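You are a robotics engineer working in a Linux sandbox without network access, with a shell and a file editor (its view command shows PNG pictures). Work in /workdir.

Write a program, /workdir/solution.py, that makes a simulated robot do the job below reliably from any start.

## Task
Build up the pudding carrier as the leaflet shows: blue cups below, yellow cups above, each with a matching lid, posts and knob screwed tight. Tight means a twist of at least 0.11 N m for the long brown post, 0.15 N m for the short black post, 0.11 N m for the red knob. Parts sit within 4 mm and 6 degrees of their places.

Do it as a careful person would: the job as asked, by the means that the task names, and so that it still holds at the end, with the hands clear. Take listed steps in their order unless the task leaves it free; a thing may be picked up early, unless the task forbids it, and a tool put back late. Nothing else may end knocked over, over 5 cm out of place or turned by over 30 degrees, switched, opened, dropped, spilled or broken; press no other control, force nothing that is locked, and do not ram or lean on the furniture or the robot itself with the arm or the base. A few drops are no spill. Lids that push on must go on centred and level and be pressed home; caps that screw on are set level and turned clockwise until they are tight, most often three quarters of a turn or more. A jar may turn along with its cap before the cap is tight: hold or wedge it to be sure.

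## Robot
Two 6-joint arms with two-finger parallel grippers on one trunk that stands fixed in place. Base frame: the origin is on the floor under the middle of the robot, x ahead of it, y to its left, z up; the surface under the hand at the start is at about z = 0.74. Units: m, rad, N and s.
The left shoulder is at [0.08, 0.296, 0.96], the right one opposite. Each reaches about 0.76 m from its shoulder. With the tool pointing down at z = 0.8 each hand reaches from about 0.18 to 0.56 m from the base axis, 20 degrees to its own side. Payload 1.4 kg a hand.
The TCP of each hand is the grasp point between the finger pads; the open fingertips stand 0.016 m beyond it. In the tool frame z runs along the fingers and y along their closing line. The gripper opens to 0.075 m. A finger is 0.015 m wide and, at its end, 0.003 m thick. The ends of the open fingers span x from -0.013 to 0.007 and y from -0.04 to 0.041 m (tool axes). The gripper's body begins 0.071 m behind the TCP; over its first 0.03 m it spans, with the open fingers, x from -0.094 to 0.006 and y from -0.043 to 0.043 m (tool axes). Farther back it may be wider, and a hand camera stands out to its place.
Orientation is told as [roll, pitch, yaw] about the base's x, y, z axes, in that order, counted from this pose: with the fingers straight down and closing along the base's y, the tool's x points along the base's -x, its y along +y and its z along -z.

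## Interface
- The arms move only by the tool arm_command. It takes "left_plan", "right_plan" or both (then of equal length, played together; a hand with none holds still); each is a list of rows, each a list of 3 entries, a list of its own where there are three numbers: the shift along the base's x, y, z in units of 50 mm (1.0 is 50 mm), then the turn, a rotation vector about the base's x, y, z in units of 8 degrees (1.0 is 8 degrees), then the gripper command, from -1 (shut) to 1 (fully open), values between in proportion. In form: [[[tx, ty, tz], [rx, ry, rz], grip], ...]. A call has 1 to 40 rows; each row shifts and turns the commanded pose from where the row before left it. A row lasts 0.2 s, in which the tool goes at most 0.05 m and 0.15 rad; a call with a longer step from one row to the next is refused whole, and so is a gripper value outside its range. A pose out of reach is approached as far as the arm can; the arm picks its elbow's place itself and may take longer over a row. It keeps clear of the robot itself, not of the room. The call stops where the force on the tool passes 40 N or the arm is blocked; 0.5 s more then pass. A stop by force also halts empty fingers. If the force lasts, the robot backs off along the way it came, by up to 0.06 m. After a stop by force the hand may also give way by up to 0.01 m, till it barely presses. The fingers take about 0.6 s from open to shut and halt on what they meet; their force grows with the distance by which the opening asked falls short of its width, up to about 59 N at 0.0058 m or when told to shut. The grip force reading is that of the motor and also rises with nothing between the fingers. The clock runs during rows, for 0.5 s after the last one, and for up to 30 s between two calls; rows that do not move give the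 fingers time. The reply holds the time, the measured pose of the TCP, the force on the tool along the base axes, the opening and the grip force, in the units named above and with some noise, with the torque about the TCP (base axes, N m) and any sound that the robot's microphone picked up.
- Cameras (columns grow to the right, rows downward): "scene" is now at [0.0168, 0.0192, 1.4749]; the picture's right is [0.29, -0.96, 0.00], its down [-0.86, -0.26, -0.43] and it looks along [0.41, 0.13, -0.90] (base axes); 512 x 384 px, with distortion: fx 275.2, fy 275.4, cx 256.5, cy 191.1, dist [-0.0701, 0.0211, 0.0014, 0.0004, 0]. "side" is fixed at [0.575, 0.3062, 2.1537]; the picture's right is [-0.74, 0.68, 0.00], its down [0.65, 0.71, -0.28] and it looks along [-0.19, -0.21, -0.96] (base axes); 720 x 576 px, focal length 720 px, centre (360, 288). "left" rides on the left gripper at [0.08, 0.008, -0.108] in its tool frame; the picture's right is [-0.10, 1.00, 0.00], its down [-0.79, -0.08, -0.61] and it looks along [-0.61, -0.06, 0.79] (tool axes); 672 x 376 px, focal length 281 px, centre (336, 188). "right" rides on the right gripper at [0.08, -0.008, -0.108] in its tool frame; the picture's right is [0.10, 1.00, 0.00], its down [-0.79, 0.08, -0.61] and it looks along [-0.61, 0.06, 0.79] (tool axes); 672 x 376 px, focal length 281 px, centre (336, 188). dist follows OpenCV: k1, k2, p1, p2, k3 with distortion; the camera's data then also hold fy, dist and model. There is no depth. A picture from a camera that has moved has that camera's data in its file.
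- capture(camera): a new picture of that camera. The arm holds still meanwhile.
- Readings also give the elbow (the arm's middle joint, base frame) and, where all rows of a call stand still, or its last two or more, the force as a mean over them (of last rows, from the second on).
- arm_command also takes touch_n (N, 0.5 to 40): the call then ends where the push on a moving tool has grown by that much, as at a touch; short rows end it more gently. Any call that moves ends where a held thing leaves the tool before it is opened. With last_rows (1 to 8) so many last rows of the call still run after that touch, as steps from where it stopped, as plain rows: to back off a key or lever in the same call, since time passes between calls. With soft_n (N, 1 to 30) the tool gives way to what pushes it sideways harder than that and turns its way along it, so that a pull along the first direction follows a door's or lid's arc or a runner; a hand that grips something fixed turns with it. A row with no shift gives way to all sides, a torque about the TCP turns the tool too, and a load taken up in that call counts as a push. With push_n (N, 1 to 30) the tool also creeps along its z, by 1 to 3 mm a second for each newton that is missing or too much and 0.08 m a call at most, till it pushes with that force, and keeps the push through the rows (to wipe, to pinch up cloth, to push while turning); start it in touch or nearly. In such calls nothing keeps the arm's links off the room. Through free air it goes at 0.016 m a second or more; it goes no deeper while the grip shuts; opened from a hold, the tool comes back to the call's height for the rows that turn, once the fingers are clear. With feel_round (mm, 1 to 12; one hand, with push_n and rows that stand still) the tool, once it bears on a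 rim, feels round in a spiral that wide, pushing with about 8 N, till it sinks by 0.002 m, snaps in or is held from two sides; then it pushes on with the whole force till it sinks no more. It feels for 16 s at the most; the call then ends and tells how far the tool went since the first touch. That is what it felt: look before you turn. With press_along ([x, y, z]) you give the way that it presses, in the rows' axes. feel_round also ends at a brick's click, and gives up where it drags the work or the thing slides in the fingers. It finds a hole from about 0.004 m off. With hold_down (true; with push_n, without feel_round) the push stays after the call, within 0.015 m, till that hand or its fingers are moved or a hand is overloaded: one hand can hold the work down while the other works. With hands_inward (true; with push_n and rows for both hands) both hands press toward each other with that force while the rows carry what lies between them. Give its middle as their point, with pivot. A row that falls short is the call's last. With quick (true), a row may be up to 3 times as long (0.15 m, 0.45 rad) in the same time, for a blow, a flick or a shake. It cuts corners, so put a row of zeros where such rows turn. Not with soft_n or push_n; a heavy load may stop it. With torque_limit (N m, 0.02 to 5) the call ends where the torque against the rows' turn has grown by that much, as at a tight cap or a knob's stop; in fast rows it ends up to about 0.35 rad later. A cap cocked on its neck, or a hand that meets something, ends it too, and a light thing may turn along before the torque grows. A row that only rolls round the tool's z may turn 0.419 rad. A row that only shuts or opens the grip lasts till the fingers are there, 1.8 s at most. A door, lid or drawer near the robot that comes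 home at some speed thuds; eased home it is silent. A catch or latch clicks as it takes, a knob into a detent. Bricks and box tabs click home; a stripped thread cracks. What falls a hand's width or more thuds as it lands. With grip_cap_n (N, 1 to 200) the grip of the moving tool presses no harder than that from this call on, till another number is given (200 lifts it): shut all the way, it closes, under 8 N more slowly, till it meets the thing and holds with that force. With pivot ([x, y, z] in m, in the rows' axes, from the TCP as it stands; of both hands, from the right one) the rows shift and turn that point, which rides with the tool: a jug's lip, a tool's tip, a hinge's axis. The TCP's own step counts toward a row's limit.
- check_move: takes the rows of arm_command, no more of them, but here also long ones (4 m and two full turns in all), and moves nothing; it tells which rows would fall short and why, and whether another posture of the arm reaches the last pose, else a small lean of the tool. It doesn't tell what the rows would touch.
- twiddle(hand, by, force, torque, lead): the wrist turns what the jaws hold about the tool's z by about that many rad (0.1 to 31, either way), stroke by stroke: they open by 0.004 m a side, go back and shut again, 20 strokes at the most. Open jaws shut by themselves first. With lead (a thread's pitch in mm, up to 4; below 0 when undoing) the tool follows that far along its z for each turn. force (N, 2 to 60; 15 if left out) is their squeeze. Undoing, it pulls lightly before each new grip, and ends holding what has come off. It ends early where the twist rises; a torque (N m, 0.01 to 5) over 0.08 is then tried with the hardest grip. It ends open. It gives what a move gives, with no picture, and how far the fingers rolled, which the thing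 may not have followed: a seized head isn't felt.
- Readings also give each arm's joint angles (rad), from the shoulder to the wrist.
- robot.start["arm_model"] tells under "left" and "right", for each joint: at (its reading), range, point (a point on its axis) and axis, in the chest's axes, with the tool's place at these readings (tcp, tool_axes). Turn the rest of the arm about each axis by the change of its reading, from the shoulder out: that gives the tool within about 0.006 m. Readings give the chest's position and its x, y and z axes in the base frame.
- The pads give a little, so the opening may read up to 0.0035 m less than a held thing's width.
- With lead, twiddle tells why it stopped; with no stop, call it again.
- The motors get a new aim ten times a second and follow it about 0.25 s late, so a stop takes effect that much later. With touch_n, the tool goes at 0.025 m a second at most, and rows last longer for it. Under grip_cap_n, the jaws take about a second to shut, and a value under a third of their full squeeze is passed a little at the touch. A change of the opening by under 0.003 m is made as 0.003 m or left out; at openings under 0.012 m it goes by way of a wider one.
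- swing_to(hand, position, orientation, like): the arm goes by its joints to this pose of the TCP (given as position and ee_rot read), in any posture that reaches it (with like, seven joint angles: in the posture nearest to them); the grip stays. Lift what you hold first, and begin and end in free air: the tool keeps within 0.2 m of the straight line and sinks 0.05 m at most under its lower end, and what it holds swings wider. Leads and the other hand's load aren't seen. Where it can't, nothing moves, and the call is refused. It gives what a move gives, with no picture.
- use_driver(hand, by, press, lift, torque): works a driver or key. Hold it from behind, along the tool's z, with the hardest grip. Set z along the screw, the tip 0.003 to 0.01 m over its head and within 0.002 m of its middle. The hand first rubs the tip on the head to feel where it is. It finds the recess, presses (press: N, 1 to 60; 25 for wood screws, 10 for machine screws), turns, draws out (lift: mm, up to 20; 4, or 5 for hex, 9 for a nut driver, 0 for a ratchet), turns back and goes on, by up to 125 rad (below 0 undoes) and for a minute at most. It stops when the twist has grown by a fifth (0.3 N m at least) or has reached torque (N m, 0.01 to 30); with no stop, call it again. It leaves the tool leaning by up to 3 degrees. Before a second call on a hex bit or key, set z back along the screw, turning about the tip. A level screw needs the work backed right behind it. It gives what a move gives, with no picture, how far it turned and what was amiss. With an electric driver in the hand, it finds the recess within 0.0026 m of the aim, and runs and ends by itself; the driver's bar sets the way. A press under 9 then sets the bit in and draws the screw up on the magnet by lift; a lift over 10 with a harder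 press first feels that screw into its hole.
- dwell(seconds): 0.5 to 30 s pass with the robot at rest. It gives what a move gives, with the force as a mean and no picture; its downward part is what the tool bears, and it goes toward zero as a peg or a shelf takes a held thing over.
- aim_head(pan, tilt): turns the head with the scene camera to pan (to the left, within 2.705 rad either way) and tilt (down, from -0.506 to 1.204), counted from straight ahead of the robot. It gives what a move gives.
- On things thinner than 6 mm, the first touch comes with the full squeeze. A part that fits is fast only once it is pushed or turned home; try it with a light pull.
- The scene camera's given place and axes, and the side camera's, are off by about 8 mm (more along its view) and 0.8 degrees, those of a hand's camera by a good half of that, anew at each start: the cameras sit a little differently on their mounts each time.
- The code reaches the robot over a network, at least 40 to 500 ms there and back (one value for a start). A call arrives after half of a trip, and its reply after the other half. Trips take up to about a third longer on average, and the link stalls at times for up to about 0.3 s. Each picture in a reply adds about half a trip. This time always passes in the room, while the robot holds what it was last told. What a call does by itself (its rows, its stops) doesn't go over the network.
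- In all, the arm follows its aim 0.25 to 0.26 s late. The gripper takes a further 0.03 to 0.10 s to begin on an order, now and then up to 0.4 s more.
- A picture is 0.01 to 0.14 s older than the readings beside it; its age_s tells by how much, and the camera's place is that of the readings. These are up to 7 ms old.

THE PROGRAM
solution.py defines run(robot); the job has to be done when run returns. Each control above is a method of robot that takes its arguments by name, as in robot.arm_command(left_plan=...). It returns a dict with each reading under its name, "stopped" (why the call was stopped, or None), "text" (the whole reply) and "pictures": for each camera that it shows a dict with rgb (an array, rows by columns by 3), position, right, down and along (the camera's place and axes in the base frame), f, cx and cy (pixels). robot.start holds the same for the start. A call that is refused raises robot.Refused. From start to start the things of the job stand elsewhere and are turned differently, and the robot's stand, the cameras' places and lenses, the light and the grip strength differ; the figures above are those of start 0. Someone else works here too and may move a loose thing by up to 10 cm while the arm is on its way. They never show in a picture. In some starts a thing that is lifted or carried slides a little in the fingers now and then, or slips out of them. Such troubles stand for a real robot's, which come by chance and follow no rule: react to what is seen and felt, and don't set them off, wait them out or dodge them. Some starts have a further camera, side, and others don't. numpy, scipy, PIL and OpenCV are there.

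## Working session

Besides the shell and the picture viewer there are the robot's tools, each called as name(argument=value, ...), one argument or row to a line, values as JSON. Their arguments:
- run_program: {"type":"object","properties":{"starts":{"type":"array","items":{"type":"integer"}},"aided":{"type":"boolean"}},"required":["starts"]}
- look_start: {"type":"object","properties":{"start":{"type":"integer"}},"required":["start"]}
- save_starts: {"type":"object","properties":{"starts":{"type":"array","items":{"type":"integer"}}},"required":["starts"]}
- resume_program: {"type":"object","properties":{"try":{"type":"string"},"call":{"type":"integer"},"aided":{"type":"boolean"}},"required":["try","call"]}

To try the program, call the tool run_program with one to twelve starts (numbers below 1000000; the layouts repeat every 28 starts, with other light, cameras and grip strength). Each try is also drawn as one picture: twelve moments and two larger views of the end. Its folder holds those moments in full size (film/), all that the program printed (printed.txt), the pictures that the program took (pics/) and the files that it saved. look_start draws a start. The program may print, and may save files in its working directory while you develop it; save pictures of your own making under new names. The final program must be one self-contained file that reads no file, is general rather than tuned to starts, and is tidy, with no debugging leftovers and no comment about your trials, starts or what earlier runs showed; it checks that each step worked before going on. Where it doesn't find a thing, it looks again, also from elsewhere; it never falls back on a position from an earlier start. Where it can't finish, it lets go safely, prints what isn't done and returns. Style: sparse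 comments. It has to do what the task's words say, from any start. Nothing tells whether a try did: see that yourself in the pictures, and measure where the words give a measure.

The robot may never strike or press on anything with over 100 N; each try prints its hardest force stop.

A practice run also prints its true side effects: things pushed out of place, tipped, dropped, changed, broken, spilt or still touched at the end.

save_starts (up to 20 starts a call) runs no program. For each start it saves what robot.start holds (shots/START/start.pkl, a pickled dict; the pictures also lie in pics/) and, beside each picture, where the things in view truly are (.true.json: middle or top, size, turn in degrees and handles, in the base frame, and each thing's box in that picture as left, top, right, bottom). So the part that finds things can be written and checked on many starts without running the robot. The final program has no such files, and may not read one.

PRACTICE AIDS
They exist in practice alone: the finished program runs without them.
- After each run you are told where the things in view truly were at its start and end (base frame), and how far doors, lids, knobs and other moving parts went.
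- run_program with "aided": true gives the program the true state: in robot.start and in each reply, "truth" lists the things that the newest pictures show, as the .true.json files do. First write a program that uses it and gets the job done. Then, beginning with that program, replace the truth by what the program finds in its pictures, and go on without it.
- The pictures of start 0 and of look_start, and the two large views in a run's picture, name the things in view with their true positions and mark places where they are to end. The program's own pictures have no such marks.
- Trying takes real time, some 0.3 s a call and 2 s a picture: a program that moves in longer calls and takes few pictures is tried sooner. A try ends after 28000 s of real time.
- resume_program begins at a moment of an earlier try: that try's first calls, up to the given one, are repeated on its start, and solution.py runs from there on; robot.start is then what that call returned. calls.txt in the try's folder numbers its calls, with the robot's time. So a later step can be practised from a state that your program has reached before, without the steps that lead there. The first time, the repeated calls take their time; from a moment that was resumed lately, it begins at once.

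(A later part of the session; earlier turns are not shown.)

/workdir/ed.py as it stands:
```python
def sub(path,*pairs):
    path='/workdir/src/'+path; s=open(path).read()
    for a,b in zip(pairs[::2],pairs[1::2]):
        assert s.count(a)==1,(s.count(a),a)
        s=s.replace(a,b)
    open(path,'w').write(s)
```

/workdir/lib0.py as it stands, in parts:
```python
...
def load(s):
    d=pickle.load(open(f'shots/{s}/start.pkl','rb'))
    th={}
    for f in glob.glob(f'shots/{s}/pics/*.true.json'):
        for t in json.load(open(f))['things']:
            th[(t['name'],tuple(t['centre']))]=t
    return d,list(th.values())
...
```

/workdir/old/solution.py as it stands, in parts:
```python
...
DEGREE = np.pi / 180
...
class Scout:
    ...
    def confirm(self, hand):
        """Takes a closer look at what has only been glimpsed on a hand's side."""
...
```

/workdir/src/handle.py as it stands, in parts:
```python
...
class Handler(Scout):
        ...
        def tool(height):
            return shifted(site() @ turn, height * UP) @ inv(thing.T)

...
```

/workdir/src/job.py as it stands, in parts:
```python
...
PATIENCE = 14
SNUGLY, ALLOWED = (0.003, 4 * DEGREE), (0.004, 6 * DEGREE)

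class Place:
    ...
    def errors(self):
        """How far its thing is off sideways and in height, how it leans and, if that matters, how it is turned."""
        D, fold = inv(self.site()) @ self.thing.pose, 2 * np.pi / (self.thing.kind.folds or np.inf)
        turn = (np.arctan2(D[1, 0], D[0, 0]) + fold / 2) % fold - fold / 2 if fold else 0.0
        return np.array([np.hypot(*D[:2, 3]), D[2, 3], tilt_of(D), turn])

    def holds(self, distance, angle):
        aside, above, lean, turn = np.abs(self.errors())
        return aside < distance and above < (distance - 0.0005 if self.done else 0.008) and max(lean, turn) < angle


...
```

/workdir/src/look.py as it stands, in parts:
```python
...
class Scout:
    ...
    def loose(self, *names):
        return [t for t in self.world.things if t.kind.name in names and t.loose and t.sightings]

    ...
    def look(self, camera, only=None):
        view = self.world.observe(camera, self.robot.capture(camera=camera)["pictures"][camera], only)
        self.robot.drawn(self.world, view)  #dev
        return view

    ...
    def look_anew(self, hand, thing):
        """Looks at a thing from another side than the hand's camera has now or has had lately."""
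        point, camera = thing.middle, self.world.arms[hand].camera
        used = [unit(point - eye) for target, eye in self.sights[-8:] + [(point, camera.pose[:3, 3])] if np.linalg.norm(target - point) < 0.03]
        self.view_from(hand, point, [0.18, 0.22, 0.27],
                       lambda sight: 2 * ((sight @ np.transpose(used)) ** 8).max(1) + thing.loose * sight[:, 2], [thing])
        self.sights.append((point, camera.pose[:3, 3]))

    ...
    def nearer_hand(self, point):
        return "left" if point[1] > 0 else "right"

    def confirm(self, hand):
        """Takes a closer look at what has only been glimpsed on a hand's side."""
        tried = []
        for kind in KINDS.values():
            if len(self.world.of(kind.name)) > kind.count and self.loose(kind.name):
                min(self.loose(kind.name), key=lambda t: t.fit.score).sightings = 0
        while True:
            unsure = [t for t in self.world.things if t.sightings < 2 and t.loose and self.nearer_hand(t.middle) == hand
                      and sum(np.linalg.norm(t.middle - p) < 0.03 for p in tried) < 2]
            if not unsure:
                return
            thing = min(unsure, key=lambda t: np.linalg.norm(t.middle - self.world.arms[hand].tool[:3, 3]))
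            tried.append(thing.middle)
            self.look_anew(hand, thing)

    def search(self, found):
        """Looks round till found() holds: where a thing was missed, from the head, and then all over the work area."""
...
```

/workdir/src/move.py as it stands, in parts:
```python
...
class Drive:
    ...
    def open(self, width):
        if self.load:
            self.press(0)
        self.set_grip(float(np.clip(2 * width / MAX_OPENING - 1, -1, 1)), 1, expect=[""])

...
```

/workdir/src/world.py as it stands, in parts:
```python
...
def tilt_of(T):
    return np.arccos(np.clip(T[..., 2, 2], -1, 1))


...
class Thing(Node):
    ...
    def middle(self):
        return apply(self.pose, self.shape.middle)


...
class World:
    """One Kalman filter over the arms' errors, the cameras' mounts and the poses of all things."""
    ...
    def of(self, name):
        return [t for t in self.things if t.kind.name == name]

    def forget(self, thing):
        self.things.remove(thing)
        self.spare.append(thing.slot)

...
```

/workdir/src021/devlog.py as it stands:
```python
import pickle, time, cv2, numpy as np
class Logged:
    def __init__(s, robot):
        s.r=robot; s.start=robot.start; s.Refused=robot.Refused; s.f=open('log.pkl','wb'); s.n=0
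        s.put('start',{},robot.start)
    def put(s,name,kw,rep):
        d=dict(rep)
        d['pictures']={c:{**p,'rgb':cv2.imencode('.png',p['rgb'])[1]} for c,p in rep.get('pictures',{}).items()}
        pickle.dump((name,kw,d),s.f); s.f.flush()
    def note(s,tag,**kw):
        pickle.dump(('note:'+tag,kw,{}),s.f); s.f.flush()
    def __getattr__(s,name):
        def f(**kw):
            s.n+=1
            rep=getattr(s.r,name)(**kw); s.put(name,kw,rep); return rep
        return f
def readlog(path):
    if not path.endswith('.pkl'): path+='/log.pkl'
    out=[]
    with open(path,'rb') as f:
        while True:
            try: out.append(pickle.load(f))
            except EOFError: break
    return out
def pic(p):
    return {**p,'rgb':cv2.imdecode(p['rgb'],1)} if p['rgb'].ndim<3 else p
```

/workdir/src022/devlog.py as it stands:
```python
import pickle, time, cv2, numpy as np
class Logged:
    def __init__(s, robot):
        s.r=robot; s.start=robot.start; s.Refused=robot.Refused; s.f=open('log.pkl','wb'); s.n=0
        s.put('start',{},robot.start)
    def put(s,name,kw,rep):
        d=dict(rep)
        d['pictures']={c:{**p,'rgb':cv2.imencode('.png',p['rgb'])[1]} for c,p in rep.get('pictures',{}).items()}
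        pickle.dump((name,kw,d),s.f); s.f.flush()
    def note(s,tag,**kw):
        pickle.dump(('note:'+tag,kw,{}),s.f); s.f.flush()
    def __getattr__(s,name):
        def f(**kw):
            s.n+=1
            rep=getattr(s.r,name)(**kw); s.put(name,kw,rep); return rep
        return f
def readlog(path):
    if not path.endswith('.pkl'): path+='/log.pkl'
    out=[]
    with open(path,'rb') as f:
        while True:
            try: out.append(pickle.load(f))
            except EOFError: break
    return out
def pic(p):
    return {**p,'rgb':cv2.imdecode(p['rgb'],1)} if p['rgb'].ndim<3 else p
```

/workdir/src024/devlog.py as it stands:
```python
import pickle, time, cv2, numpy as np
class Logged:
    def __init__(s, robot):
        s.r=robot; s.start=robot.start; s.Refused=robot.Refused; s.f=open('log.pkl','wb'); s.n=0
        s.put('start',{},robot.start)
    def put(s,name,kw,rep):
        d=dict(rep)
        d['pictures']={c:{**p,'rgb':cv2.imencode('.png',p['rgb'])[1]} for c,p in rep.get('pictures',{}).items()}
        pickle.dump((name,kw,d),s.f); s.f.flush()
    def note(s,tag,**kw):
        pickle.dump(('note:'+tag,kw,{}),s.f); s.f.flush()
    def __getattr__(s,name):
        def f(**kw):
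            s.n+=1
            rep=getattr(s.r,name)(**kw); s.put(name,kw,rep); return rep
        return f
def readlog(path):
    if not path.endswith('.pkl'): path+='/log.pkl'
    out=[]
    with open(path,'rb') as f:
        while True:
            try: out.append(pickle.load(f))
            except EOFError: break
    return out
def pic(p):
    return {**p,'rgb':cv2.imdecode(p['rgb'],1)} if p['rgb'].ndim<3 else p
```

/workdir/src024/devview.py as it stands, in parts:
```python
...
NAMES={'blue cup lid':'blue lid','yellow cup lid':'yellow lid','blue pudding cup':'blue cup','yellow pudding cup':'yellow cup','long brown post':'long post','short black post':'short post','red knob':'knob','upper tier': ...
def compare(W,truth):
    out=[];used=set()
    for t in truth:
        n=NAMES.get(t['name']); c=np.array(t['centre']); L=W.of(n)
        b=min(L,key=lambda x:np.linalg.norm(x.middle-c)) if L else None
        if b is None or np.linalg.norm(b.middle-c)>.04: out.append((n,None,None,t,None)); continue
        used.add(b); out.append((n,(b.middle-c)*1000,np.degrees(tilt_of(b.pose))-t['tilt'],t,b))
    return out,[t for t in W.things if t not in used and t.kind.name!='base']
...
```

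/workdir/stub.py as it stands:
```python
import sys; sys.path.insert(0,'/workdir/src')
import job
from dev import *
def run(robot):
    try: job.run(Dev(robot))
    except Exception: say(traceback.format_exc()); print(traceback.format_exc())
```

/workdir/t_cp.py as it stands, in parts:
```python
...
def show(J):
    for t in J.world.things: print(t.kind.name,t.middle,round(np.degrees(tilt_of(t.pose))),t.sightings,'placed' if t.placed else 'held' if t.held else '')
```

```bash
cd /workdir; for r in runs/026_*; do echo "$r $(grep -m1 'screw long' $r/dev.txt | cut -d' ' -f4-)"; awk '/screw long/{f=1} f&&/stroke 0.[02]/{a=$3" "$4" "$6; sub(/.*base /,""); printf "%s %s; ",a,$0} END{print ""}' $r/dev.txt | sed 's/  */ /g; s/0.07 //g; s/None//g' | cut -c1-620; done; grep -v stroke runs/026_start106/dev.txt | cut -c1-170
```

```text
runs/026_start10 post left 150.00 0.00
149.4  [1. 0.3] 0.1; 149.8  [0.9 0.5] 0.2; 149.4  [1. 0.5] 0.1; 149.7  [0.6 0.1] 0.1; 149.5  [1.2 1. ] 0.3; 149.9  [0.8 0.9] 0.2; 149.6  [0.7 1.2] 0.1; 149.3  [0.9 1.6] 0.2; 149.6  [0.7 1.5] 0.1; 80.2 trip [0.6 1.8] 0.1; 2.4 trip [0.3 1.1] 0.0; 0.25 16.3 trip [0.2 1.4] 0.1; 0.25 0.9 trip [-0.1 1. ] 0.1; 0.25 8.2 trip [-0.1 1.5] 0.1; 0.25 2.0 trip [-0.4 1. ] 0.0; 0.25 -0.0 trip [0.2 1.2] 0.2; 
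runs/026_start102 post left 150.00 10.00
149.7  [ 0.7 -0.8] -0.3; 149.6  [ 1.3 -0.9] -0.3; 149.6  [ 1. -0.] -0.3; 149.3  [1.2 0.1] -0.3; 149.6  [1. 0.] -0.2; 149.6  [1.1 0.2] -0.3; 149.6  [ 1. -0.] -0.3; 149.6  [ 0.8 -0.6] -0.4; 149.4  [ 0.9 -0.5] -0.4; 85.8 trip [ 0.8 -0.4] -0.4; 2.0 trip [ 0.2 -0.6] -0.4; 0.25 15.8 trip [ 0.3 -0.5] -0.4; 0.25 13.3 trip [0.9 0.4] -0.2; 0.25 1.0 trip [ 0.8 -0.1] -0.2; 0.25 -0.1 trip [ 0.5 -0.2] -0.2; 
runs/026_start103 post right 150.00 10.00
149.9  [1.1 0.2] 0.3; 149.8  [0.8 1.2] 0.4; 149.9  [0.7 1.6] 0.5; 149.6  [1.3 0.7] 0.4; 149.4  [1.2 1.4] 0.4; 149.3  [1. 1.7] 0.5; 149.9  [1.2 1.1] 0.4; 149.4  [1.4 0.9] 0.4; 149.5  [0.9 1.8] 0.4; 74.4 trip [0.5 1.9] 0.6; 5.4 trip [1.5 0.2] 0.4; 0.25 19.2 trip [1. 0.9] 0.4; 0.25 3.6 trip [1.2 0.3] 0.3; 0.25 0.9 trip [1.1 0.7] 0.3; 0.25 9.2 trip [ 1.2 -0. ] 0.3; 0.25 3.6 trip [1.4 0.2] 0.5; 
runs/026_start106 post right 150.00 15.00
149.6  [0.6 1.5] 0.4; 150.0  [0.7 1.7] 0.3; 149.9  [0.6 2.1] 0.5; 149.8  [0.6 1.7] 0.4; 150.0  [0.6 1.9] 0.4; 149.9  [0.5 1.7] 0.4; 149.8  [0.6 1.4] 0.4; 149.6  [0.7 1.6] 0.4; 150.1  [0.3 2.5] 0.4; 74.8 trip [0.1 2. ] 0.4; 2.3 trip [0. 2.1] 0.5; 0.25 18.8 trip [-0.1 2.2] 0.6; 0.25 0.0 trip [-0.1 1.8] 0.4; 0.25 0.5 trip [0.2 1.2] 0.4; 
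runs/026_start109 post left 150.00 0.00
149.5  [-1.7 -2.5] 0.0; 149.7  [-1.2 -2.2] 0.1; 149.5  [-1.7 -2.7] 0.0; 149.4  [-1.6 -2.5] 0.0; 149.4  [-1.4 -2.7] 0.0; 149.3  [-1. -2.2] 0.1; 149.5  [-1. -2.1] 0.1; 149.4  [-1.5 -2.4] 0.0; 149.7  [-1.6 -2.6] -0.1; 82.3 trip [-1.5 -2.3] 0.2; 3.2 trip [-1.8 -2.8] 0.1; 0.25 10.9 trip [-2.3 -2.8] 0.4; 0.25 1.0 trip [-2.3 -3.1] 0.5; 0.25 0.1 trip [-2.1 -2.9] 0.5; 
runs/026_start110 post left 150.00 10.00
149.9  [0.1 0.1] -0.5; 149.5  [-0.4 -0.4] -0.5; 149.8  [-0.7 -0.5] -0.7; 149.6  [-0.8 -0.8] -0.7; 149.8  [-0.3 0.1] -0.6; 149.8  [-0.5 -0.2] -0.7; 149.5  [-0.3 0.2] -0.6; 149.6  [0.3 0.3] -0.5; 149.8  [-0.1 -0. ] -0.6; 75.7 trip [-0.2 -0.3] -0.7; 2.2 trip [-0.8 -1.1] -0.8; 0.25 18.6 trip [-0.7 -0.8] -0.7; 0.25 0.1 trip [-1.3 -1.2] -0.9; 0.25 1.0 trip [-0.7 -1. ] -0.8; 
runs/026_start12 post right 150.00 0.00
149.6  [0.5 2.3] 0.1; 149.4  [0.5 1.6] 0.0; 149.4  [1. 1.3] -0.0; 149.2  [0.7 1.3] -0.1; 149.7  [0.6 1.2] -0.1; 149.7  [0.8 1.1] -0.0; 149.6  [0.9 1.1] -0.1; 149.3  [0.7 1. ] -0.1; 149.5  [0.5 1.2] -0.0; 89.3 trip [0.5 1.3] -0.0; 3.1 trip [0.8 1.1] -0.1; 0.25 15.0 trip [0.6 1.1] 0.6; 0.25 0.3 trip [0.9 0.7] 0.8; 0.25 1.7 trip [0.3 0.9] 0.8; 
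runs/026_start6 post left 150.00 10.00
149.7  [-0.1 -1.2] -0.5; 55.4 trip [ 0.1 -1. ] -0.5; 150.0  [-0.3 -1.5] -0.5; 150.0  [ 0. -1.2] -0.5; 149.6  [ 0.3 -0.6] -0.4; 44.0 trip [ 0.2 -0.5] -0.4; 149.7  [ 0.3 -0.9] -0.5; 149.6  [ 0.1 -0.9] -0.5; 149.8  [-0. -0.9] -0.5; 149.6  [ 0. -0.9] -0.4; 129.8 trip [-0.3 -1.1] -0.6; 2.1 trip [-0.3 -0.9] -0.5; 0.25 10.0 trip [-0.5 -1.4] -0.7; 0.25 1.5 trip [-1. -2.1] -0.6; 0.25 0.3 trip [-0.4 -1.8] -0.4; 
250|394 checkpoint 
250|394 take long post right [ 0.454 -0.309  0.766] cost 2.96 tilt 90.34 tool 30.34 [ 0.524 -0.094  0.767]
257|404   closed 24.00 left [ 1.079 -0.2   -1.025]
259|405   in hand True 0.74 [ -52.8    0.2   38.3 2717.5    7.7 1566.9] [ 0.7  0.5  1.   7.2 11.   2.8]
262|413   own True [ -53.     0.1   38.1 2715.5    9.  1572. ] [0.6 0.4 0.9 5.8 7.8 2.8]
263|413   in hand True 0.70 [ -52.5    0.    37.5 2717.     9.  1569.5] [0.5 0.3 0.5 5.5 7.5 2.7]
265|415   own True [ -52.5    0.    37.4 2716.6    9.1 1570. ] [0.4 0.3 0.5 5.  6.  2.7]
266|415   in hand True 0.68 [ -52.5    0.1   37.4 2716.5    8.6 1569.1] [0.4 0.3 0.4 4.9 5.9 2.7]
267|416   over [0.528 0.197 0.353] [0.4 0.4 0.4 3.4 6.1 1.8] turn [ 0.4 -0.6 95.1]
268|418   slid [-0.   0.3  3.8] turn [ 0.5 -0.4 94.7]
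269|418   own True [ -52.6    0.4   37.5 2713.3    5.6 1567.9] [0.6 0.5 0.9 6.9 9.3 2.7]
270|418   in hand True 0.68 [ -52.4    0.3   37.2 2714.1    5.8 1567.1] [0.5 0.4 0.5 6.1 8.5 2.7]
270|418   on stud 4.15 [0.2 0.6 4.1] 0.00 [0.5 0.4 0.4 4.7 8.6 3. ]
274|423   set long post True 0.81 [0.4 3.2 0.1 0. ] [-0.1  0.4  3.2]
274|423 checkpoint 
274|423 screw long post right 150.00 15.00
401|684 checkpoint 
```

```bash
cd /workdir && cat t_cp.py m.py; cat > t_w.py <<'EOF'
import sys; sys.path.insert(0,'src')
from dev import *; import job
run,n=sys.argv[1],int(sys.argv[2])
J=pickle.load(open('runs/%s/cp_%04d.pkl'%(run,n),'rb')); W=J.world
L=[r for r in readlog('runs/'+run) if not r[0].startswith('note')]
tr=L[0][2]['truth']
for n,d,tl,t,b in compare(W,[t for t in tr if t['name'] in NAMES])[0]: print(n,t['centre'],t['tilt'],None if d is None else (d.round(),round(tl),b.sightings,b.seen_at,round(b.fit.score,2) if b.fit else 0))
print([(t.kind.name,t.middle.round(3),t.sightings) for t in compare(W,[t for t in tr if t['name'] in NAMES])[1]],W.clock)
EOF
python t_w.py 026_start106 250
```

```text
import sys; sys.path.insert(0,'/workdir/src')
from job import *
import pickle
np.set_printoptions(precision=3,suppress=True,linewidth=200)
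def cp(run,n):
    job=pickle.load(open('/workdir/runs/%s/cp_%04d.pkl'%(run,n),'rb'))
    P=type(job.planner)(job.world); job.planner.grips,job.planner.skins=P.grips,P.skins
    for t in job.world.things: t.kind=KINDS[t.kind.name]; t.shape=t.kind.shape
    return job
def show(J):
    for t in J.world.things: print(t.kind.name,t.middle,round(np.degrees(tilt_of(t.pose))),t.sightings,'placed' if t.placed else 'held' if t.held else '')
import sys,cv2,numpy as np
# m.py run cols scale n n n ... -> v/m.png montage of overlays
run,cols,sc=sys.argv[1],int(sys.argv[2]),float(sys.argv[3]); ims=[]
for n in sys.argv[4:]:
    r=run
    if ':' in n: r,n=n.split(':')
    im=cv2.imread('runs/%s/o/%04d.jpg'%(r,int(n))); im=cv2.resize(im,(int(672*sc),int(376*sc)),interpolation=cv2.INTER_AREA if sc<1 else cv2.INTER_CUBIC); cv2.putText(im,n,(4,16),0,.55,(255,255,255),2); ims.append(im)
while len(ims)%cols: ims.append(0*ims[0])
cv2.imwrite('v/m.png',np.vstack([np.hstack(ims[i:i+cols]) for i in range(0,len(ims),cols)]))
tier [0.569, -0.335, 0.764] 0 (array([-3.,  7.,  0.]), 0, 45, 121, np.float64(0.77))
blue cup [0.567, 0.058, 0.775] 0 (array([-5.,  7., -0.]), 0, 43, 125, np.float64(0.78))
blue lid [0.495, 0.221, 0.767] 0 (array([-7., 10., -0.]), 0, 10, 125, np.float64(0.56))
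blue cup [0.384, -0.071, 0.775] 0 (array([-5.,  5., -0.]), 0, 10, 98, np.float64(0.83))
blue lid [0.424, 0.044, 0.767] 0 (array([-5.,  5.,  0.]), 1, 24, 96, np.float64(0.84))
blue cup [0.409, -0.25, 0.775] 0 (array([-4.,  6., -0.]), 0, 9, 118, np.float64(0.69))
blue lid [0.375, -0.411, 0.767] 0 (array([-2.,  5.,  0.]), 0, 25, 123, np.float64(0.82))
yellow cup [0.609, 0.137, 0.775] 0 (array([-6.,  7., -0.]), 0, 44, 125, np.float64(0.76))
yellow lid [0.393, 0.187, 0.767] 0 (array([-7.,  7., -0.]), 0, 0, 68, np.float64(0.93))
yellow cup [0.685, 0.232, 0.769] 29 (array([-7.,  7.,  0.]), 0, 8, 81, np.float64(0.89))
yellow lid [0.386, 0.291, 0.762] 35 (array([-8.,  5.,  1.]), -1, 0, 65, np.float64(0.71))
yellow cup [0.71, -0.047, 0.767] 88 (array([-6.,  8.,  0.]), 0, 39, 125, np.float64(0.94))
yellow lid [0.412, -0.492, 0.762] 32 (array([-2.,  5., -1.]), -1, 2, 123, np.float64(0.93))
long post [0.457, -0.315, 0.767] 90 (array([-3.,  6., -1.]), 0, 16, 118, np.float64(0.81))
short post [0.495, 0.024, 0.766] 92 (array([-5.,  6., -1.]), 0, 10, 76, np.float64(0.83))
knob [0.4, -0.185, 0.767] 0 (array([-4.,  5., -1.]), 0, 9, 111, np.float64(0.91))
[('yellow lid', array([ 0.733, -0.042,  0.765]), 0)] 125
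```

```bash
cd /workdir && cat > t_gh.py <<'EOF'
# replay a dev run's survey, listing the things of a kind after each picture
import sys; sys.path.insert(0,'src')
from dev import *; import job
run,N,kind=sys.argv[1],int(sys.argv[2]),sys.argv[3]
L=[r for r in readlog('runs/'+run) if not r[0].startswith('note')]
W=World()
from move import *
def dec(d): return {**d,'pictures':{c:pic(p) for c,p in d.get('pictures',{}).items()}}
class Stop(BaseException): pass
last=[None]
class R:
    Refused=KeyError; start=dec(L[0][2]); n=0
    def note(s,*a,**k): pass
    def checkpoint(s,*a): pass
    def stroke(s,*a): pass
    def drawn(s,W,view):
        cur=[(id(t)%997,t.middle.round(3).tolist(),round(np.degrees(tilt_of(t.pose))),t.sightings,round(float(t.fit.score),2) if t.fit else 0) for t in W.of(kind)]
        key=[(c[0],min(c[3],2)) for c in cur]
        if key!=last[0]: print(s.n,cur)
        last[0]=key
    def __getattr__(s,name):
        def f(**kw):
            s.n+=1; a,k,rep=L[s.n]
            if a!=name or s.n>=N: print('stop at',s.n,a,name); raise Stop
            return dec(rep)
        return f
import look; look.say=job.say=lambda *a:None
try: job.run(R())
except Stop: pass
EOF
python t_gh.py 026_start106 250 "yellow lid"
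```

```text
4 [(476, [0.678, 0.236, 0.77], 36, 0, 0), (66, [0.386, 0.19, 0.767], 0, 2, 0.94), (124, [0.407, -0.489, 0.768], 32, 1, 0.94), (769, [0.377, 0.293, 0.759], 136, 1, 0.92), (67, [0.733, -0.045, 0.765], 0, 0, 0), (300, [0.687, -0.043, 0.77], 36, 0, 0)]
6 [(476, [0.678, 0.237, 0.77], 36, 0, 0), (66, [0.387, 0.19, 0.767], 0, 2, 0.94), (769, [0.379, 0.294, 0.759], 135, 1, 0.92), (67, [0.733, -0.045, 0.765], 0, 0, 0), (124, [0.407, -0.488, 0.768], 32, 1, 0.94)]
8 [(66, [0.387, 0.19, 0.767], 0, 2, 0.94), (769, [0.379, 0.293, 0.759], 135, 1, 0.92), (67, [0.733, -0.044, 0.765], 0, 0, 0), (124, [0.407, -0.488, 0.768], 32, 1, 0.94)]
10 [(66, [0.386, 0.19, 0.767], 0, 3, 0.85), (67, [0.733, -0.044, 0.765], 0, 0, 0), (124, [0.407, -0.488, 0.768], 32, 1, 0.94), (299, [0.378, 0.293, 0.768], 35, 1, 0.98)]
14 [(66, [0.387, 0.19, 0.767], 0, 3, 0.85), (67, [0.733, -0.045, 0.765], 0, 0, 0), (299, [0.378, 0.293, 0.768], 35, 1, 0.98), (124, [0.407, -0.488, 0.768], 32, 1, 0.94)]
16 [(67, [0.732, -0.045, 0.765], 0, 0, 0), (299, [0.378, 0.292, 0.768], 35, 1, 0.98), (124, [0.407, -0.488, 0.768], 32, 1, 0.94), (711, [0.386, 0.19, 0.767], 0, 1, 0.89)]
18 [(67, [0.732, -0.045, 0.765], 0, 0, 0), (299, [0.379, 0.293, 0.763], 34, 2, 0.85), (124, [0.407, -0.488, 0.768], 32, 1, 0.94), (711, [0.386, 0.19, 0.767], 0, 2, 0.94)]
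25 [(67, [0.733, -0.044, 0.765], 0, 0, 0), (299, [0.379, 0.294, 0.764], 34, 2, 0.85), (124, [0.409, -0.489, 0.764], 31, 2, 0.93), (711, [0.386, 0.19, 0.767], 0, 3, 0.93)]
31 [(67, [0.733, -0.044, 0.765], 0, 0, 0), (299, [0.379, 0.294, 0.763], 34, 0, 0.85), (124, [0.409, -0.488, 0.763], 31, 2, 0.93), (711, [0.387, 0.191, 0.767], 0, 4, 0.94)]
38 [(67, [0.733, -0.044, 0.765], 0, 0, 0), (124, [0.409, -0.488, 0.764], 31, 0, 0.93), (711, [0.387, 0.191, 0.767], 0, 5, 0.87), (948, [0.379, 0.288, 0.756], 145, 1, 0.92)]
40 [(67, [0.733, -0.044, 0.765], 0, 0, 0), (124, [0.409, -0.488, 0.764], 31, 0, 0.93), (711, [0.387, 0.191, 0.767], 0, 6, 0.85), (948, [0.379, 0.289, 0.754], 145, 2, 0.92)]
42 [(67, [0.733, -0.044, 0.765], 0, 0, 0), (711, [0.387, 0.191, 0.767], 0, 6, 0.85), (948, [0.379, 0.289, 0.754], 145, 2, 0.92), (124, [0.409, -0.488, 0.764], 31, 0, 0.93)]
44 [(67, [0.733, -0.044, 0.765], 0, 0, 0), (948, [0.379, 0.288, 0.754], 145, 2, 0.92), (124, [0.409, -0.489, 0.764], 31, 0, 0.93), (183, [0.387, 0.19, 0.767], 0, 1, 0.83)]
46 [(67, [0.733, -0.044, 0.765], 0, 0, 0), (948, [0.379, 0.289, 0.754], 145, 2, 0.92), (124, [0.409, -0.488, 0.764], 31, 0, 0.93), (183, [0.387, 0.19, 0.767], 0, 2, 0.9)]
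50 [(67, [0.733, -0.043, 0.765], 0, 0, 0), (948, [0.38, 0.295, 0.763], 34, 3, 0.98), (124, [0.409, -0.488, 0.764], 31, 0, 0.93), (770, [0.387, 0.191, 0.767], 0, 1, 0.87)]
52 [(67, [0.733, -0.043, 0.765], 0, 0, 0), (948, [0.379, 0.295, 0.763], 34, 4, 0.81), (124, [0.41, -0.488, 0.764], 31, 0, 0.93), (770, [0.387, 0.191, 0.767], 0, 2, 0.9)]
56 [(67, [0.733, -0.044, 0.765], 0, 0, 0), (124, [0.409, -0.488, 0.764], 31, 0, 0.93), (770, [0.387, 0.191, 0.767], 0, 4, 0.85), (827, [0.378, 0.295, 0.765], 35, 1, 0.95)]
58 [(67, [0.733, -0.044, 0.765], 0, 0, 0), (124, [0.409, -0.488, 0.764], 31, 0, 0.93), (770, [0.387, 0.191, 0.767], 0, 4, 0.85), (827, [0.379, 0.294, 0.763], 34, 2, 0.86)]
62 [(67, [0.733, -0.044, 0.765], 0, 0, 0), (124, [0.409, -0.488, 0.764], 31, 0, 0.93), (827, [0.379, 0.295, 0.763], 34, 2, 0.86), (420, [0.387, 0.191, 0.767], 0, 1, 0.89)]
64 [(67, [0.733, -0.044, 0.765], 0, 0, 0), (124, [0.409, -0.488, 0.764], 31, 0, 0.93), (827, [0.379, 0.294, 0.763], 34, 3, 0.69), (420, [0.387, 0.191, 0.767], 0, 2, 0.91)]
68 [(67, [0.733, -0.044, 0.765], 0, 0, 0), (124, [0.409, -0.488, 0.764], 31, 0, 0.93), (420, [0.387, 0.191, 0.767], 0, 3, 0.88), (184, [0.379, 0.289, 0.756], 145, 1, 0.92)]
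70 [(67, [0.733, -0.044, 0.765], 0, 0, 0), (124, [0.409, -0.488, 0.764], 31, 0, 0.93), (420, [0.387, 0.191, 0.767], 0, 4, 0.82), (184, [0.379, 0.289, 0.754], 145, 2, 0.88)]
74 [(67, [0.733, -0.044, 0.765], 0, 0, 0), (124, [0.409, -0.488, 0.764], 31, 0, 0.93), (184, [0.379, 0.289, 0.754], 145, 2, 0.88), (535, [0.387, 0.191, 0.767], 0, 1, 0.84)]
76 [(67, [0.733, -0.044, 0.765], 0, 0, 0), (124, [0.409, -0.488, 0.764], 31, 0, 0.93), (184, [0.379, 0.289, 0.754], 145, 2, 0.88), (535, [0.387, 0.191, 0.767], 0, 2, 0.89)]
80 [(67, [0.733, -0.043, 0.765], 0, 0, 0), (124, [0.409, -0.488, 0.764], 31, 0, 0.93), (184, [0.379, 0.294, 0.763], 34, 4, 0.85), (829, [0.387, 0.191, 0.767], 0, 1, 0.89)]
82 [(67, [0.733, -0.043, 0.765], 0, 0, 0), (124, [0.409, -0.488, 0.764], 31, 0, 0.93), (184, [0.379, 0.294, 0.763], 34, 4, 0.85), (829, [0.387, 0.191, 0.767], 0, 2, 0.86)]
86 [(67, [0.733, -0.043, 0.765], 0, 0, 0), (124, [0.409, -0.488, 0.764], 31, 0, 0.93), (184, [0.379, 0.294, 0.763], 34, 4, 0.85), (361, [0.387, 0.191, 0.767], 0, 1, 0.94)]
88 [(67, [0.733, -0.043, 0.765], 0, 0, 0), (124, [0.409, -0.488, 0.764], 31, 0, 0.93), (184, [0.379, 0.294, 0.763], 34, 5, 0.9), (361, [0.387, 0.191, 0.767], 0, 2, 0.92)]
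92 [(67, [0.733, -0.043, 0.765], 0, 0, 0), (124, [0.409, -0.488, 0.764], 31, 0, 0.93), (361, [0.387, 0.191, 0.767], 0, 3, 0.88), (831, [0.378, 0.295, 0.765], 35, 1, 0.92)]
94 [(67, [0.733, -0.044, 0.765], 0, 0, 0), (124, [0.409, -0.488, 0.764], 31, 0, 0.93), (361, [0.387, 0.191, 0.767], 0, 3, 0.88), (831, [0.379, 0.295, 0.763], 34, 2, 0.97)]
98 [(67, [0.733, -0.043, 0.765], 0, 0, 0), (124, [0.41, -0.488, 0.764], 31, 0, 0.93), (831, [0.38, 0.295, 0.763], 35, 3, 0.69), (651, [0.387, 0.191, 0.767], 0, 1, 0.81)]
100 [(67, [0.733, -0.043, 0.765], 0, 0, 0), (124, [0.41, -0.488, 0.764], 31, 0, 0.93), (831, [0.379, 0.295, 0.763], 35, 3, 0.69), (651, [0.387, 0.19, 0.767], 0, 2, 0.93)]
104 [(67, [0.733, -0.043, 0.765], 0, 0, 0), (124, [0.41, -0.488, 0.764], 31, 0, 0.93), (651, [0.387, 0.19, 0.767], 0, 2, 0.93), (653, [0.378, 0.289, 0.765], 39, 1, 0.68)]
106 [(67, [0.733, -0.043, 0.765], 0, 0, 0), (124, [0.41, -0.488, 0.764], 31, 0, 0.93), (651, [0.387, 0.191, 0.767], 0, 3, 0.91), (653, [0.379, 0.295, 0.763], 35, 2, 0.9)]
110 [(67, [0.734, -0.043, 0.765], 0, 0, 0), (124, [0.41, -0.488, 0.764], 31, 0, 0.93), (651, [0.387, 0.191, 0.767], 0, 4, 0.84), (592, [0.379, 0.291, 0.755], 146, 1, 0.95)]
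112 [(67, [0.733, -0.043, 0.765], 0, 0, 0), (124, [0.41, -0.488, 0.764], 31, 0, 0.93), (651, [0.387, 0.191, 0.767], 0, 5, 0.84), (592, [0.38, 0.289, 0.753], 145, 2, 0.95)]
116 [(67, [0.733, -0.043, 0.765], 0, 0, 0), (124, [0.41, -0.488, 0.764], 31, 0, 0.93), (592, [0.379, 0.295, 0.763], 34, 3, 0.9), (827, [0.387, 0.191, 0.767], 0, 1, 0.88)]
118 [(67, [0.733, -0.043, 0.765], 0, 0, 0), (124, [0.41, -0.488, 0.764], 31, 0, 0.93), (592, [0.379, 0.295, 0.763], 34, 3, 0.9), (827, [0.387, 0.191, 0.767], 0, 2, 0.88)]
121 [(67, [0.733, -0.043, 0.765], 0, 0, 0), (592, [0.379, 0.295, 0.763], 34, 3, 0.9), (827, [0.387, 0.191, 0.767], 0, 0, 0.88), (537, [0.41, -0.485, 0.764], 7, 1, 0.9)]
123 [(67, [0.733, -0.043, 0.765], 0, 0, 0), (592, [0.379, 0.295, 0.763], 34, 3, 0.9), (827, [0.387, 0.191, 0.767], 0, 0, 0.88), (537, [0.41, -0.488, 0.762], 31, 2, 0.98)]
129 [(67, [0.733, -0.043, 0.765], 0, 0, 0), (592, [0.379, 0.295, 0.763], 34, 4, 0.71), (537, [0.41, -0.488, 0.762], 31, 2, 0.98), (242, [0.387, 0.197, 0.764], 0, 1, 0.93)]
131 [(67, [0.733, -0.043, 0.765], 0, 0, 0), (592, [0.379, 0.295, 0.763], 34, 0, 0.71), (537, [0.41, -0.489, 0.762], 31, 2, 0.98), (242, [0.387, 0.197, 0.764], 0, 1, 0.93)]
135 [(67, [0.733, -0.043, 0.765], 0, 0, 0), (592, [0.379, 0.295, 0.763], 34, 0, 0.71), (537, [0.41, -0.488, 0.762], 31, 2, 0.98), (242, [0.387, 0.193, 0.767], 0, 2, 0.93)]
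137 [(67, [0.733, -0.043, 0.765], 0, 0, 0), (592, [0.379, 0.295, 0.763], 34, 0, 0.71), (537, [0.41, -0.488, 0.762], 31, 2, 0.98), (242, [0.387, 0.193, 0.767], 0, 0, 0.93)]
143 [(67, [0.733, -0.043, 0.765], 0, 0, 0), (592, [0.379, 0.295, 0.763], 34, 0, 0.71), (537, [0.41, -0.488, 0.762], 31, 0, 0.98), (242, [0.387, 0.193, 0.767], 0, 0, 0.93)]
147 [(67, [0.733, -0.043, 0.765], 0, 0, 0), (592, [0.379, 0.295, 0.763], 34, 0, 0.71), (242, [0.387, 0.193, 0.767], 0, 0, 0.93), (830, [0.41, -0.482, 0.753], 148, 1, 0.92)]
149 [(67, [0.733, -0.043, 0.765], 0, 0, 0), (592, [0.379, 0.295, 0.763], 34, 0, 0.71), (242, [0.387, 0.193, 0.767], 0, 0, 0.93), (830, [0.41, -0.488, 0.762], 31, 2, 0.95)]
153 [(67, [0.734, -0.043, 0.765], 0, 0, 0), (592, [0.379, 0.295, 0.763], 34, 0, 0.71), (242, [0.387, 0.193, 0.767], 0, 0, 0.93), (830, [0.41, -0.488, 0.762], 31, 0, 0.95)]
157 [(67, [0.734, -0.043, 0.765], 0, 0, 0), (592, [0.379, 0.295, 0.763], 34, 0, 0.71), (242, [0.387, 0.193, 0.767], 0, 0, 0.93), (534, [0.411, -0.488, 0.762], 32, 1, 0.96)]
159 [(67, [0.734, -0.043, 0.765], 0, 0, 0), (592, [0.379, 0.295, 0.763], 34, 0, 0.71), (242, [0.387, 0.193, 0.767], 0, 0, 0.93), (534, [0.41, -0.488, 0.762], 31, 2, 0.8)]
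163 [(67, [0.734, -0.043, 0.765], 0, 0, 0), (592, [0.379, 0.296, 0.763], 34, 0, 0.71), (242, [0.387, 0.193, 0.767], 0, 0, 0.93), (534, [0.41, -0.488, 0.762], 31, 0, 0.8)]
167 [(67, [0.734, -0.042, 0.765], 0, 0, 0), (592, [0.379, 0.296, 0.763], 34, 0, 0.71), (242, [0.387, 0.193, 0.767], 0, 0, 0.93), (182, [0.41, -0.482, 0.752], 149, 1, 0.94)]
169 [(67, [0.734, -0.042, 0.765], 0, 0, 0), (592, [0.379, 0.296, 0.763], 34, 0, 0.71), (242, [0.387, 0.193, 0.767], 0, 0, 0.93), (182, [0.411, -0.482, 0.752], 147, 2, 0.94)]
173 [(67, [0.734, -0.042, 0.765], 0, 0, 0), (592, [0.379, 0.296, 0.763], 34, 0, 0.71), (242, [0.387, 0.194, 0.767], 0, 0, 0.93), (827, [0.41, -0.482, 0.752], 148, 1, 0.92)]
175 [(67, [0.734, -0.042, 0.765], 0, 0, 0), (592, [0.379, 0.296, 0.763], 34, 0, 0.71), (242, [0.387, 0.194, 0.767], 0, 0, 0.93), (827, [0.411, -0.487, 0.762], 30, 2, 0.82)]
183 [(67, [0.733, -0.042, 0.765], 0, 0, 0), (592, [0.379, 0.296, 0.763], 34, 0, 0.71), (242, [0.386, 0.194, 0.767], 0, 0, 0.93), (829, [0.41, -0.488, 0.762], 32, 1, 0.9)]
185 [(67, [0.733, -0.042, 0.765], 0, 0, 0), (592, [0.379, 0.296, 0.763], 34, 0, 0.71), (242, [0.386, 0.194, 0.767], 0, 0, 0.93), (829, [0.41, -0.488, 0.762], 32, 2, 0.83)]
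193 [(67, [0.734, -0.042, 0.765], 0, 0, 0), (592, [0.379, 0.296, 0.763], 34, 0, 0.71), (242, [0.387, 0.194, 0.767], 0, 0, 0.93), (713, [0.41, -0.482, 0.754], 146, 1, 0.93)]
195 [(67, [0.733, -0.042, 0.765], 0, 0, 0), (592, [0.379, 0.296, 0.763], 34, 0, 0.71), (242, [0.387, 0.194, 0.767], 0, 0, 0.93), (713, [0.41, -0.482, 0.752], 147, 2, 0.95)]
203 [(67, [0.733, -0.042, 0.765], 0, 0, 0), (592, [0.379, 0.296, 0.763], 34, 0, 0.71), (242, [0.386, 0.194, 0.767], 0, 0, 0.93), (713, [0.411, -0.482, 0.752], 147, 0, 0.95)]
207 [(67, [0.733, -0.042, 0.765], 0, 0, 0), (592, [0.379, 0.296, 0.763], 34, 0, 0.71), (242, [0.386, 0.194, 0.767], 0, 0, 0.93), (475, [0.41, -0.487, 0.762], 31, 1, 0.93)]
209 [(67, [0.733, -0.042, 0.765], 0, 0, 0), (592, [0.379, 0.296, 0.763], 34, 0, 0.71), (242, [0.386, 0.194, 0.767], 0, 0, 0.93), (475, [0.411, -0.487, 0.762], 31, 2, 0.78)]
213 [(67, [0.733, -0.042, 0.765], 0, 0, 0), (592, [0.378, 0.296, 0.763], 34, 0, 0.71), (242, [0.386, 0.194, 0.767], 0, 0, 0.93), (828, [0.41, -0.481, 0.753], 148, 1, 0.92)]
215 [(67, [0.733, -0.042, 0.765], 0, 0, 0), (592, [0.379, 0.296, 0.763], 34, 0, 0.71), (242, [0.386, 0.194, 0.767], 0, 0, 0.93), (828, [0.41, -0.487, 0.762], 31, 2, 0.97)]
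223 [(67, [0.733, -0.042, 0.765], 0, 0, 0), (592, [0.379, 0.296, 0.763], 34, 0, 0.71), (242, [0.386, 0.194, 0.767], 0, 0, 0.93), (713, [0.41, -0.481, 0.752], 149, 1, 0.92)]
225 [(67, [0.733, -0.042, 0.765], 0, 0, 0), (592, [0.378, 0.296, 0.763], 34, 0, 0.71), (242, [0.386, 0.194, 0.767], 0, 0, 0.93), (713, [0.41, -0.482, 0.752], 149, 2, 0.95)]
233 [(67, [0.733, -0.042, 0.765], 0, 0, 0), (592, [0.378, 0.296, 0.763], 34, 0, 0.71), (242, [0.386, 0.194, 0.767], 0, 0, 0.93), (244, [0.41, -0.487, 0.762], 31, 1, 0.88)]
235 [(67, [0.733, -0.042, 0.765], 0, 0, 0), (592, [0.378, 0.296, 0.763], 34, 0, 0.71), (242, [0.386, 0.194, 0.767], 0, 0, 0.93), (244, [0.41, -0.487, 0.762], 31, 2, 0.96)]
243 [(67, [0.733, -0.042, 0.765], 0, 0, 0), (592, [0.378, 0.296, 0.763], 34, 0, 0.71), (242, [0.386, 0.194, 0.767], 0, 0, 0.93), (947, [0.41, -0.486, 0.763], 31, 1, 0.96)]
245 [(67, [0.733, -0.042, 0.765], 0, 0, 0), (592, [0.378, 0.296, 0.763], 34, 0, 0.71), (242, [0.386, 0.194, 0.767], 0, 0, 0.93), (947, [0.41, -0.487, 0.761], 31, 2, 0.93)]
stop at 250 arm_command arm_command
```

```bash
cd /workdir && cat > e5.py <<'EOF'
from ed import sub
sub('look.py','''        """Takes a closer look at what has only been glimpsed on a hand's side."""
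        tried = []
        for kind in KINDS.values():
            if len(self.world.of(kind.name)) > kind.count and self.loose(kind.name):
                min(self.loose(kind.name), key=lambda t: t.fit.score).sightings = 0
        while True:
            unsure = [t for t in self.world.things if t.sightings < 2 and t.loose and self.nearer_hand(t.middle) == hand
                      and sum(np.linalg.norm(t.middle - p) < 0.03 for p in tried) < 2]
            if not unsure:
                return
            thing = min(unsure, key=lambda t: np.linalg.norm(t.middle - self.world.arms[hand].tool[:3, 3]))
            tried.append(thing.middle)
            self.look_anew(hand, thing)
''','''        """Takes a closer look at what has only been glimpsed on a hand's side, and forgets what two such looks don't show."""
        tried = []
        for kind in KINDS.values():
            if sum(t.sightings > 0 for t in self.world.of(kind.name)) > kind.count and self.loose(kind.name):
                min(self.loose(kind.name), key=lambda t: t.fit.score).sightings = 0
        while True:
            glimpsed = [t for t in self.world.things if t.sightings < 2 and t.loose and self.nearer_hand(t.middle) == hand]
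            untried = [t for t in glimpsed if sum(np.linalg.norm(t.middle - p) < 0.03 for p in tried) < 2]
            if not untried:
                break
            thing = min(untried, key=lambda t: np.linalg.norm(t.middle - self.world.arms[hand].tool[:3, 3]))
            tried.append(thing.middle)
            self.look_anew(hand, thing)
        for thing in glimpsed:
            if not thing.sightings:
                self.world.forget(thing)
''')
EOF
python e5.py; cat > t_ty.py <<'EOF'
import sys,re,glob; sys.path.insert(0,'src')
from devlog import *
for run in sorted(sum((glob.glob('runs/'+a+'*') for a in sys.argv[1:]),[])):
    L=[r for r in readlog(run) if not r[0].startswith('note')]
    ev=[(int(l.split('|')[0]),l.split('|')[1].split(None,1)[1]) for l in open(run+'/dev.txt') if '|' in l and re.search(r' set (tier|yellow|short|knob)|screw knob|take knob',l)]
    out=[]; base=None
    for n,txt in ev+[(len(L)-1,'end')]:
        tier=None
        for k in range(n,max(n-15,0),-1):
            tr=L[k][2].get('truth') or []
            t=[x for x in tr if 'tier' in x['name']]
            if t and tier is None: tier=t[0]
        if tier is None: continue
        if base is None or txt=='end':
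            A=[np.degrees(np.arctan2(x['centre'][1]-tier['centre'][1],x['centre'][0]-tier['centre'][0])) for k in range(n-8,n+1) for x in (L[k][2].get('truth') or []) if 'blue p' in x['name'] and x['centre'][2]>.78]
            base=np.mean([a%120-60 for a in A]) if A else 0; out.append('[base %.1f]'%base)
        est=re.search(r'tier True [\d.]+ \[(.*?)\]',txt)
        out.append('%s %d'%(''.join(w[0] for w in txt.split()[1:3] if w not in('True','False')) or 'end',(tier['yaw']-30+30)%60-30)+(' (est %s)'%est[1].split()[-1] if est else ''))
    print(run[5:],' '.join(out))
EOF
python t_ty.py 023 024
```

```text
023_start10 [base -1.0] t -2 (est -0.1) yc -2 yc -2 yc -2 yl -2 yl -2 yl -2 sp -2 kr -3 kr -3 k -3 kl -3 [base -1.0] end -3
023_start2 [base 0.1] t 0 (est 0.1) yc 0 yc 0 yc 0 yl 0 yl 0 yl 0 sp 0 kr 0 k 0 kl 0 [base -0.1] end 0
024_start11 [base -0.0] t 0 (est 0.2) yc 0 yc 1 yc 1 yl 1 yl 1 yl 1 sp 1 kl 0 k 0 kl 0 [base 0.0] end 0
024_start12 [base -1.3] t -1 (est 0.4) yc -1 yc -1 yc -1 yl -2 yl -2 yl -2 sp -2 kr -2 k -2 kr -2 [base -1.1] end -2
024_start13 [base 0.5] t 1 (est 0.1) yc 1 yc 1 yc 1 yl 1 yl 2 yl 2 sp 2 kr 2 k 2 kr 2 [base 0.3] end 2
024_start15 [base -0.7] t 1 (est 1.2) yc 1 yc 1 yc 1 yl 1 yl 1 yl 1 sp 1 kl 1 k 1 kl 1 [base -0.7] end 1
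024_start16 [base 1.1] t 2 (est 0.) yc 2 yc 2 yc 3 yl 3 yl 3 yl 3 sp 3 kr 2 k 2 kr 2 [base 1.0] end 2
024_start17 [base -0.8] t -1 (est 0.2) yc -1 yc -1 yc -1 yl -1 yl -1 yl -1 sp -1 kl -1 k -1 kl -1 [base -0.8] end -1
024_start3 [base 0.0] kr 2 t 0 (est 0.) yc 0 yc -1 yc 0 yl -1 yl -1 yl 0 sp 0 kr -1 k -1 kr -1 [base -0.1] end -1
024_start4 [base 0.3] t 0 (est 0.4) yc 0 yc -1 yc -1 yl -1 yl -1 yl -1 sp -1 kr -2 k -2 kr -2 [base 0.3] end -2
024_start6 [base -15.0] t -14 (est 1.) yc -14 yc -14 yc -14 yl -14 yl -14 yl -14 sp -14 kl -14 k -14 kl -14 [base -15.0] end -14
024_start7 [base 0.0] kl 6 t -1 (est -0.2) yc -1 yc -1 yc -1 yl -1 yl 0 yl 0 sp 0 kl -1 k -1 kl -1 [base -0.9] end -1
024_start8 [base -0.5] t 1 (est 0.4) yc 1 yc 2 yc 2 yl 2 yl 2 yl 2 sp 2 kr 2 k 2 kr 2 [base -0.5] end 2
024_start9 [base 0.7] t 0 (est -0.2) yc 0 yc 0 yc 0 yl 0 yl 0 yl 0 sp 0 kr 0 k 0 kr 0 [base 0.7] end 0
```

```bash
cd /workdir && cat > e6.py <<'EOF'
from ed import sub
sub('job.py','SNUGLY, ALLOWED = (0.003, 4 * DEGREE), (0.004, 6 * DEGREE)','SNUGLY, ALLOWED = (0.003, 4 * DEGREE, 2.5 * DEGREE), (0.004, 6 * DEGREE, 6 * DEGREE)',
'''    def holds(self, distance, angle):
        aside, above, lean, turn = np.abs(self.errors())
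        return aside < distance and above < (distance - 0.0005 if self.done else 0.008) and max(lean, turn) < angle
''','''    def holds(self, distance, lean, turn):
        return (np.abs(self.errors()) < (distance, distance - 0.0005 if self.done else 0.008, lean, turn)).all()
''')
EOF
python e6.py; cp stub.py solution.py
```

```text
(no output)
```

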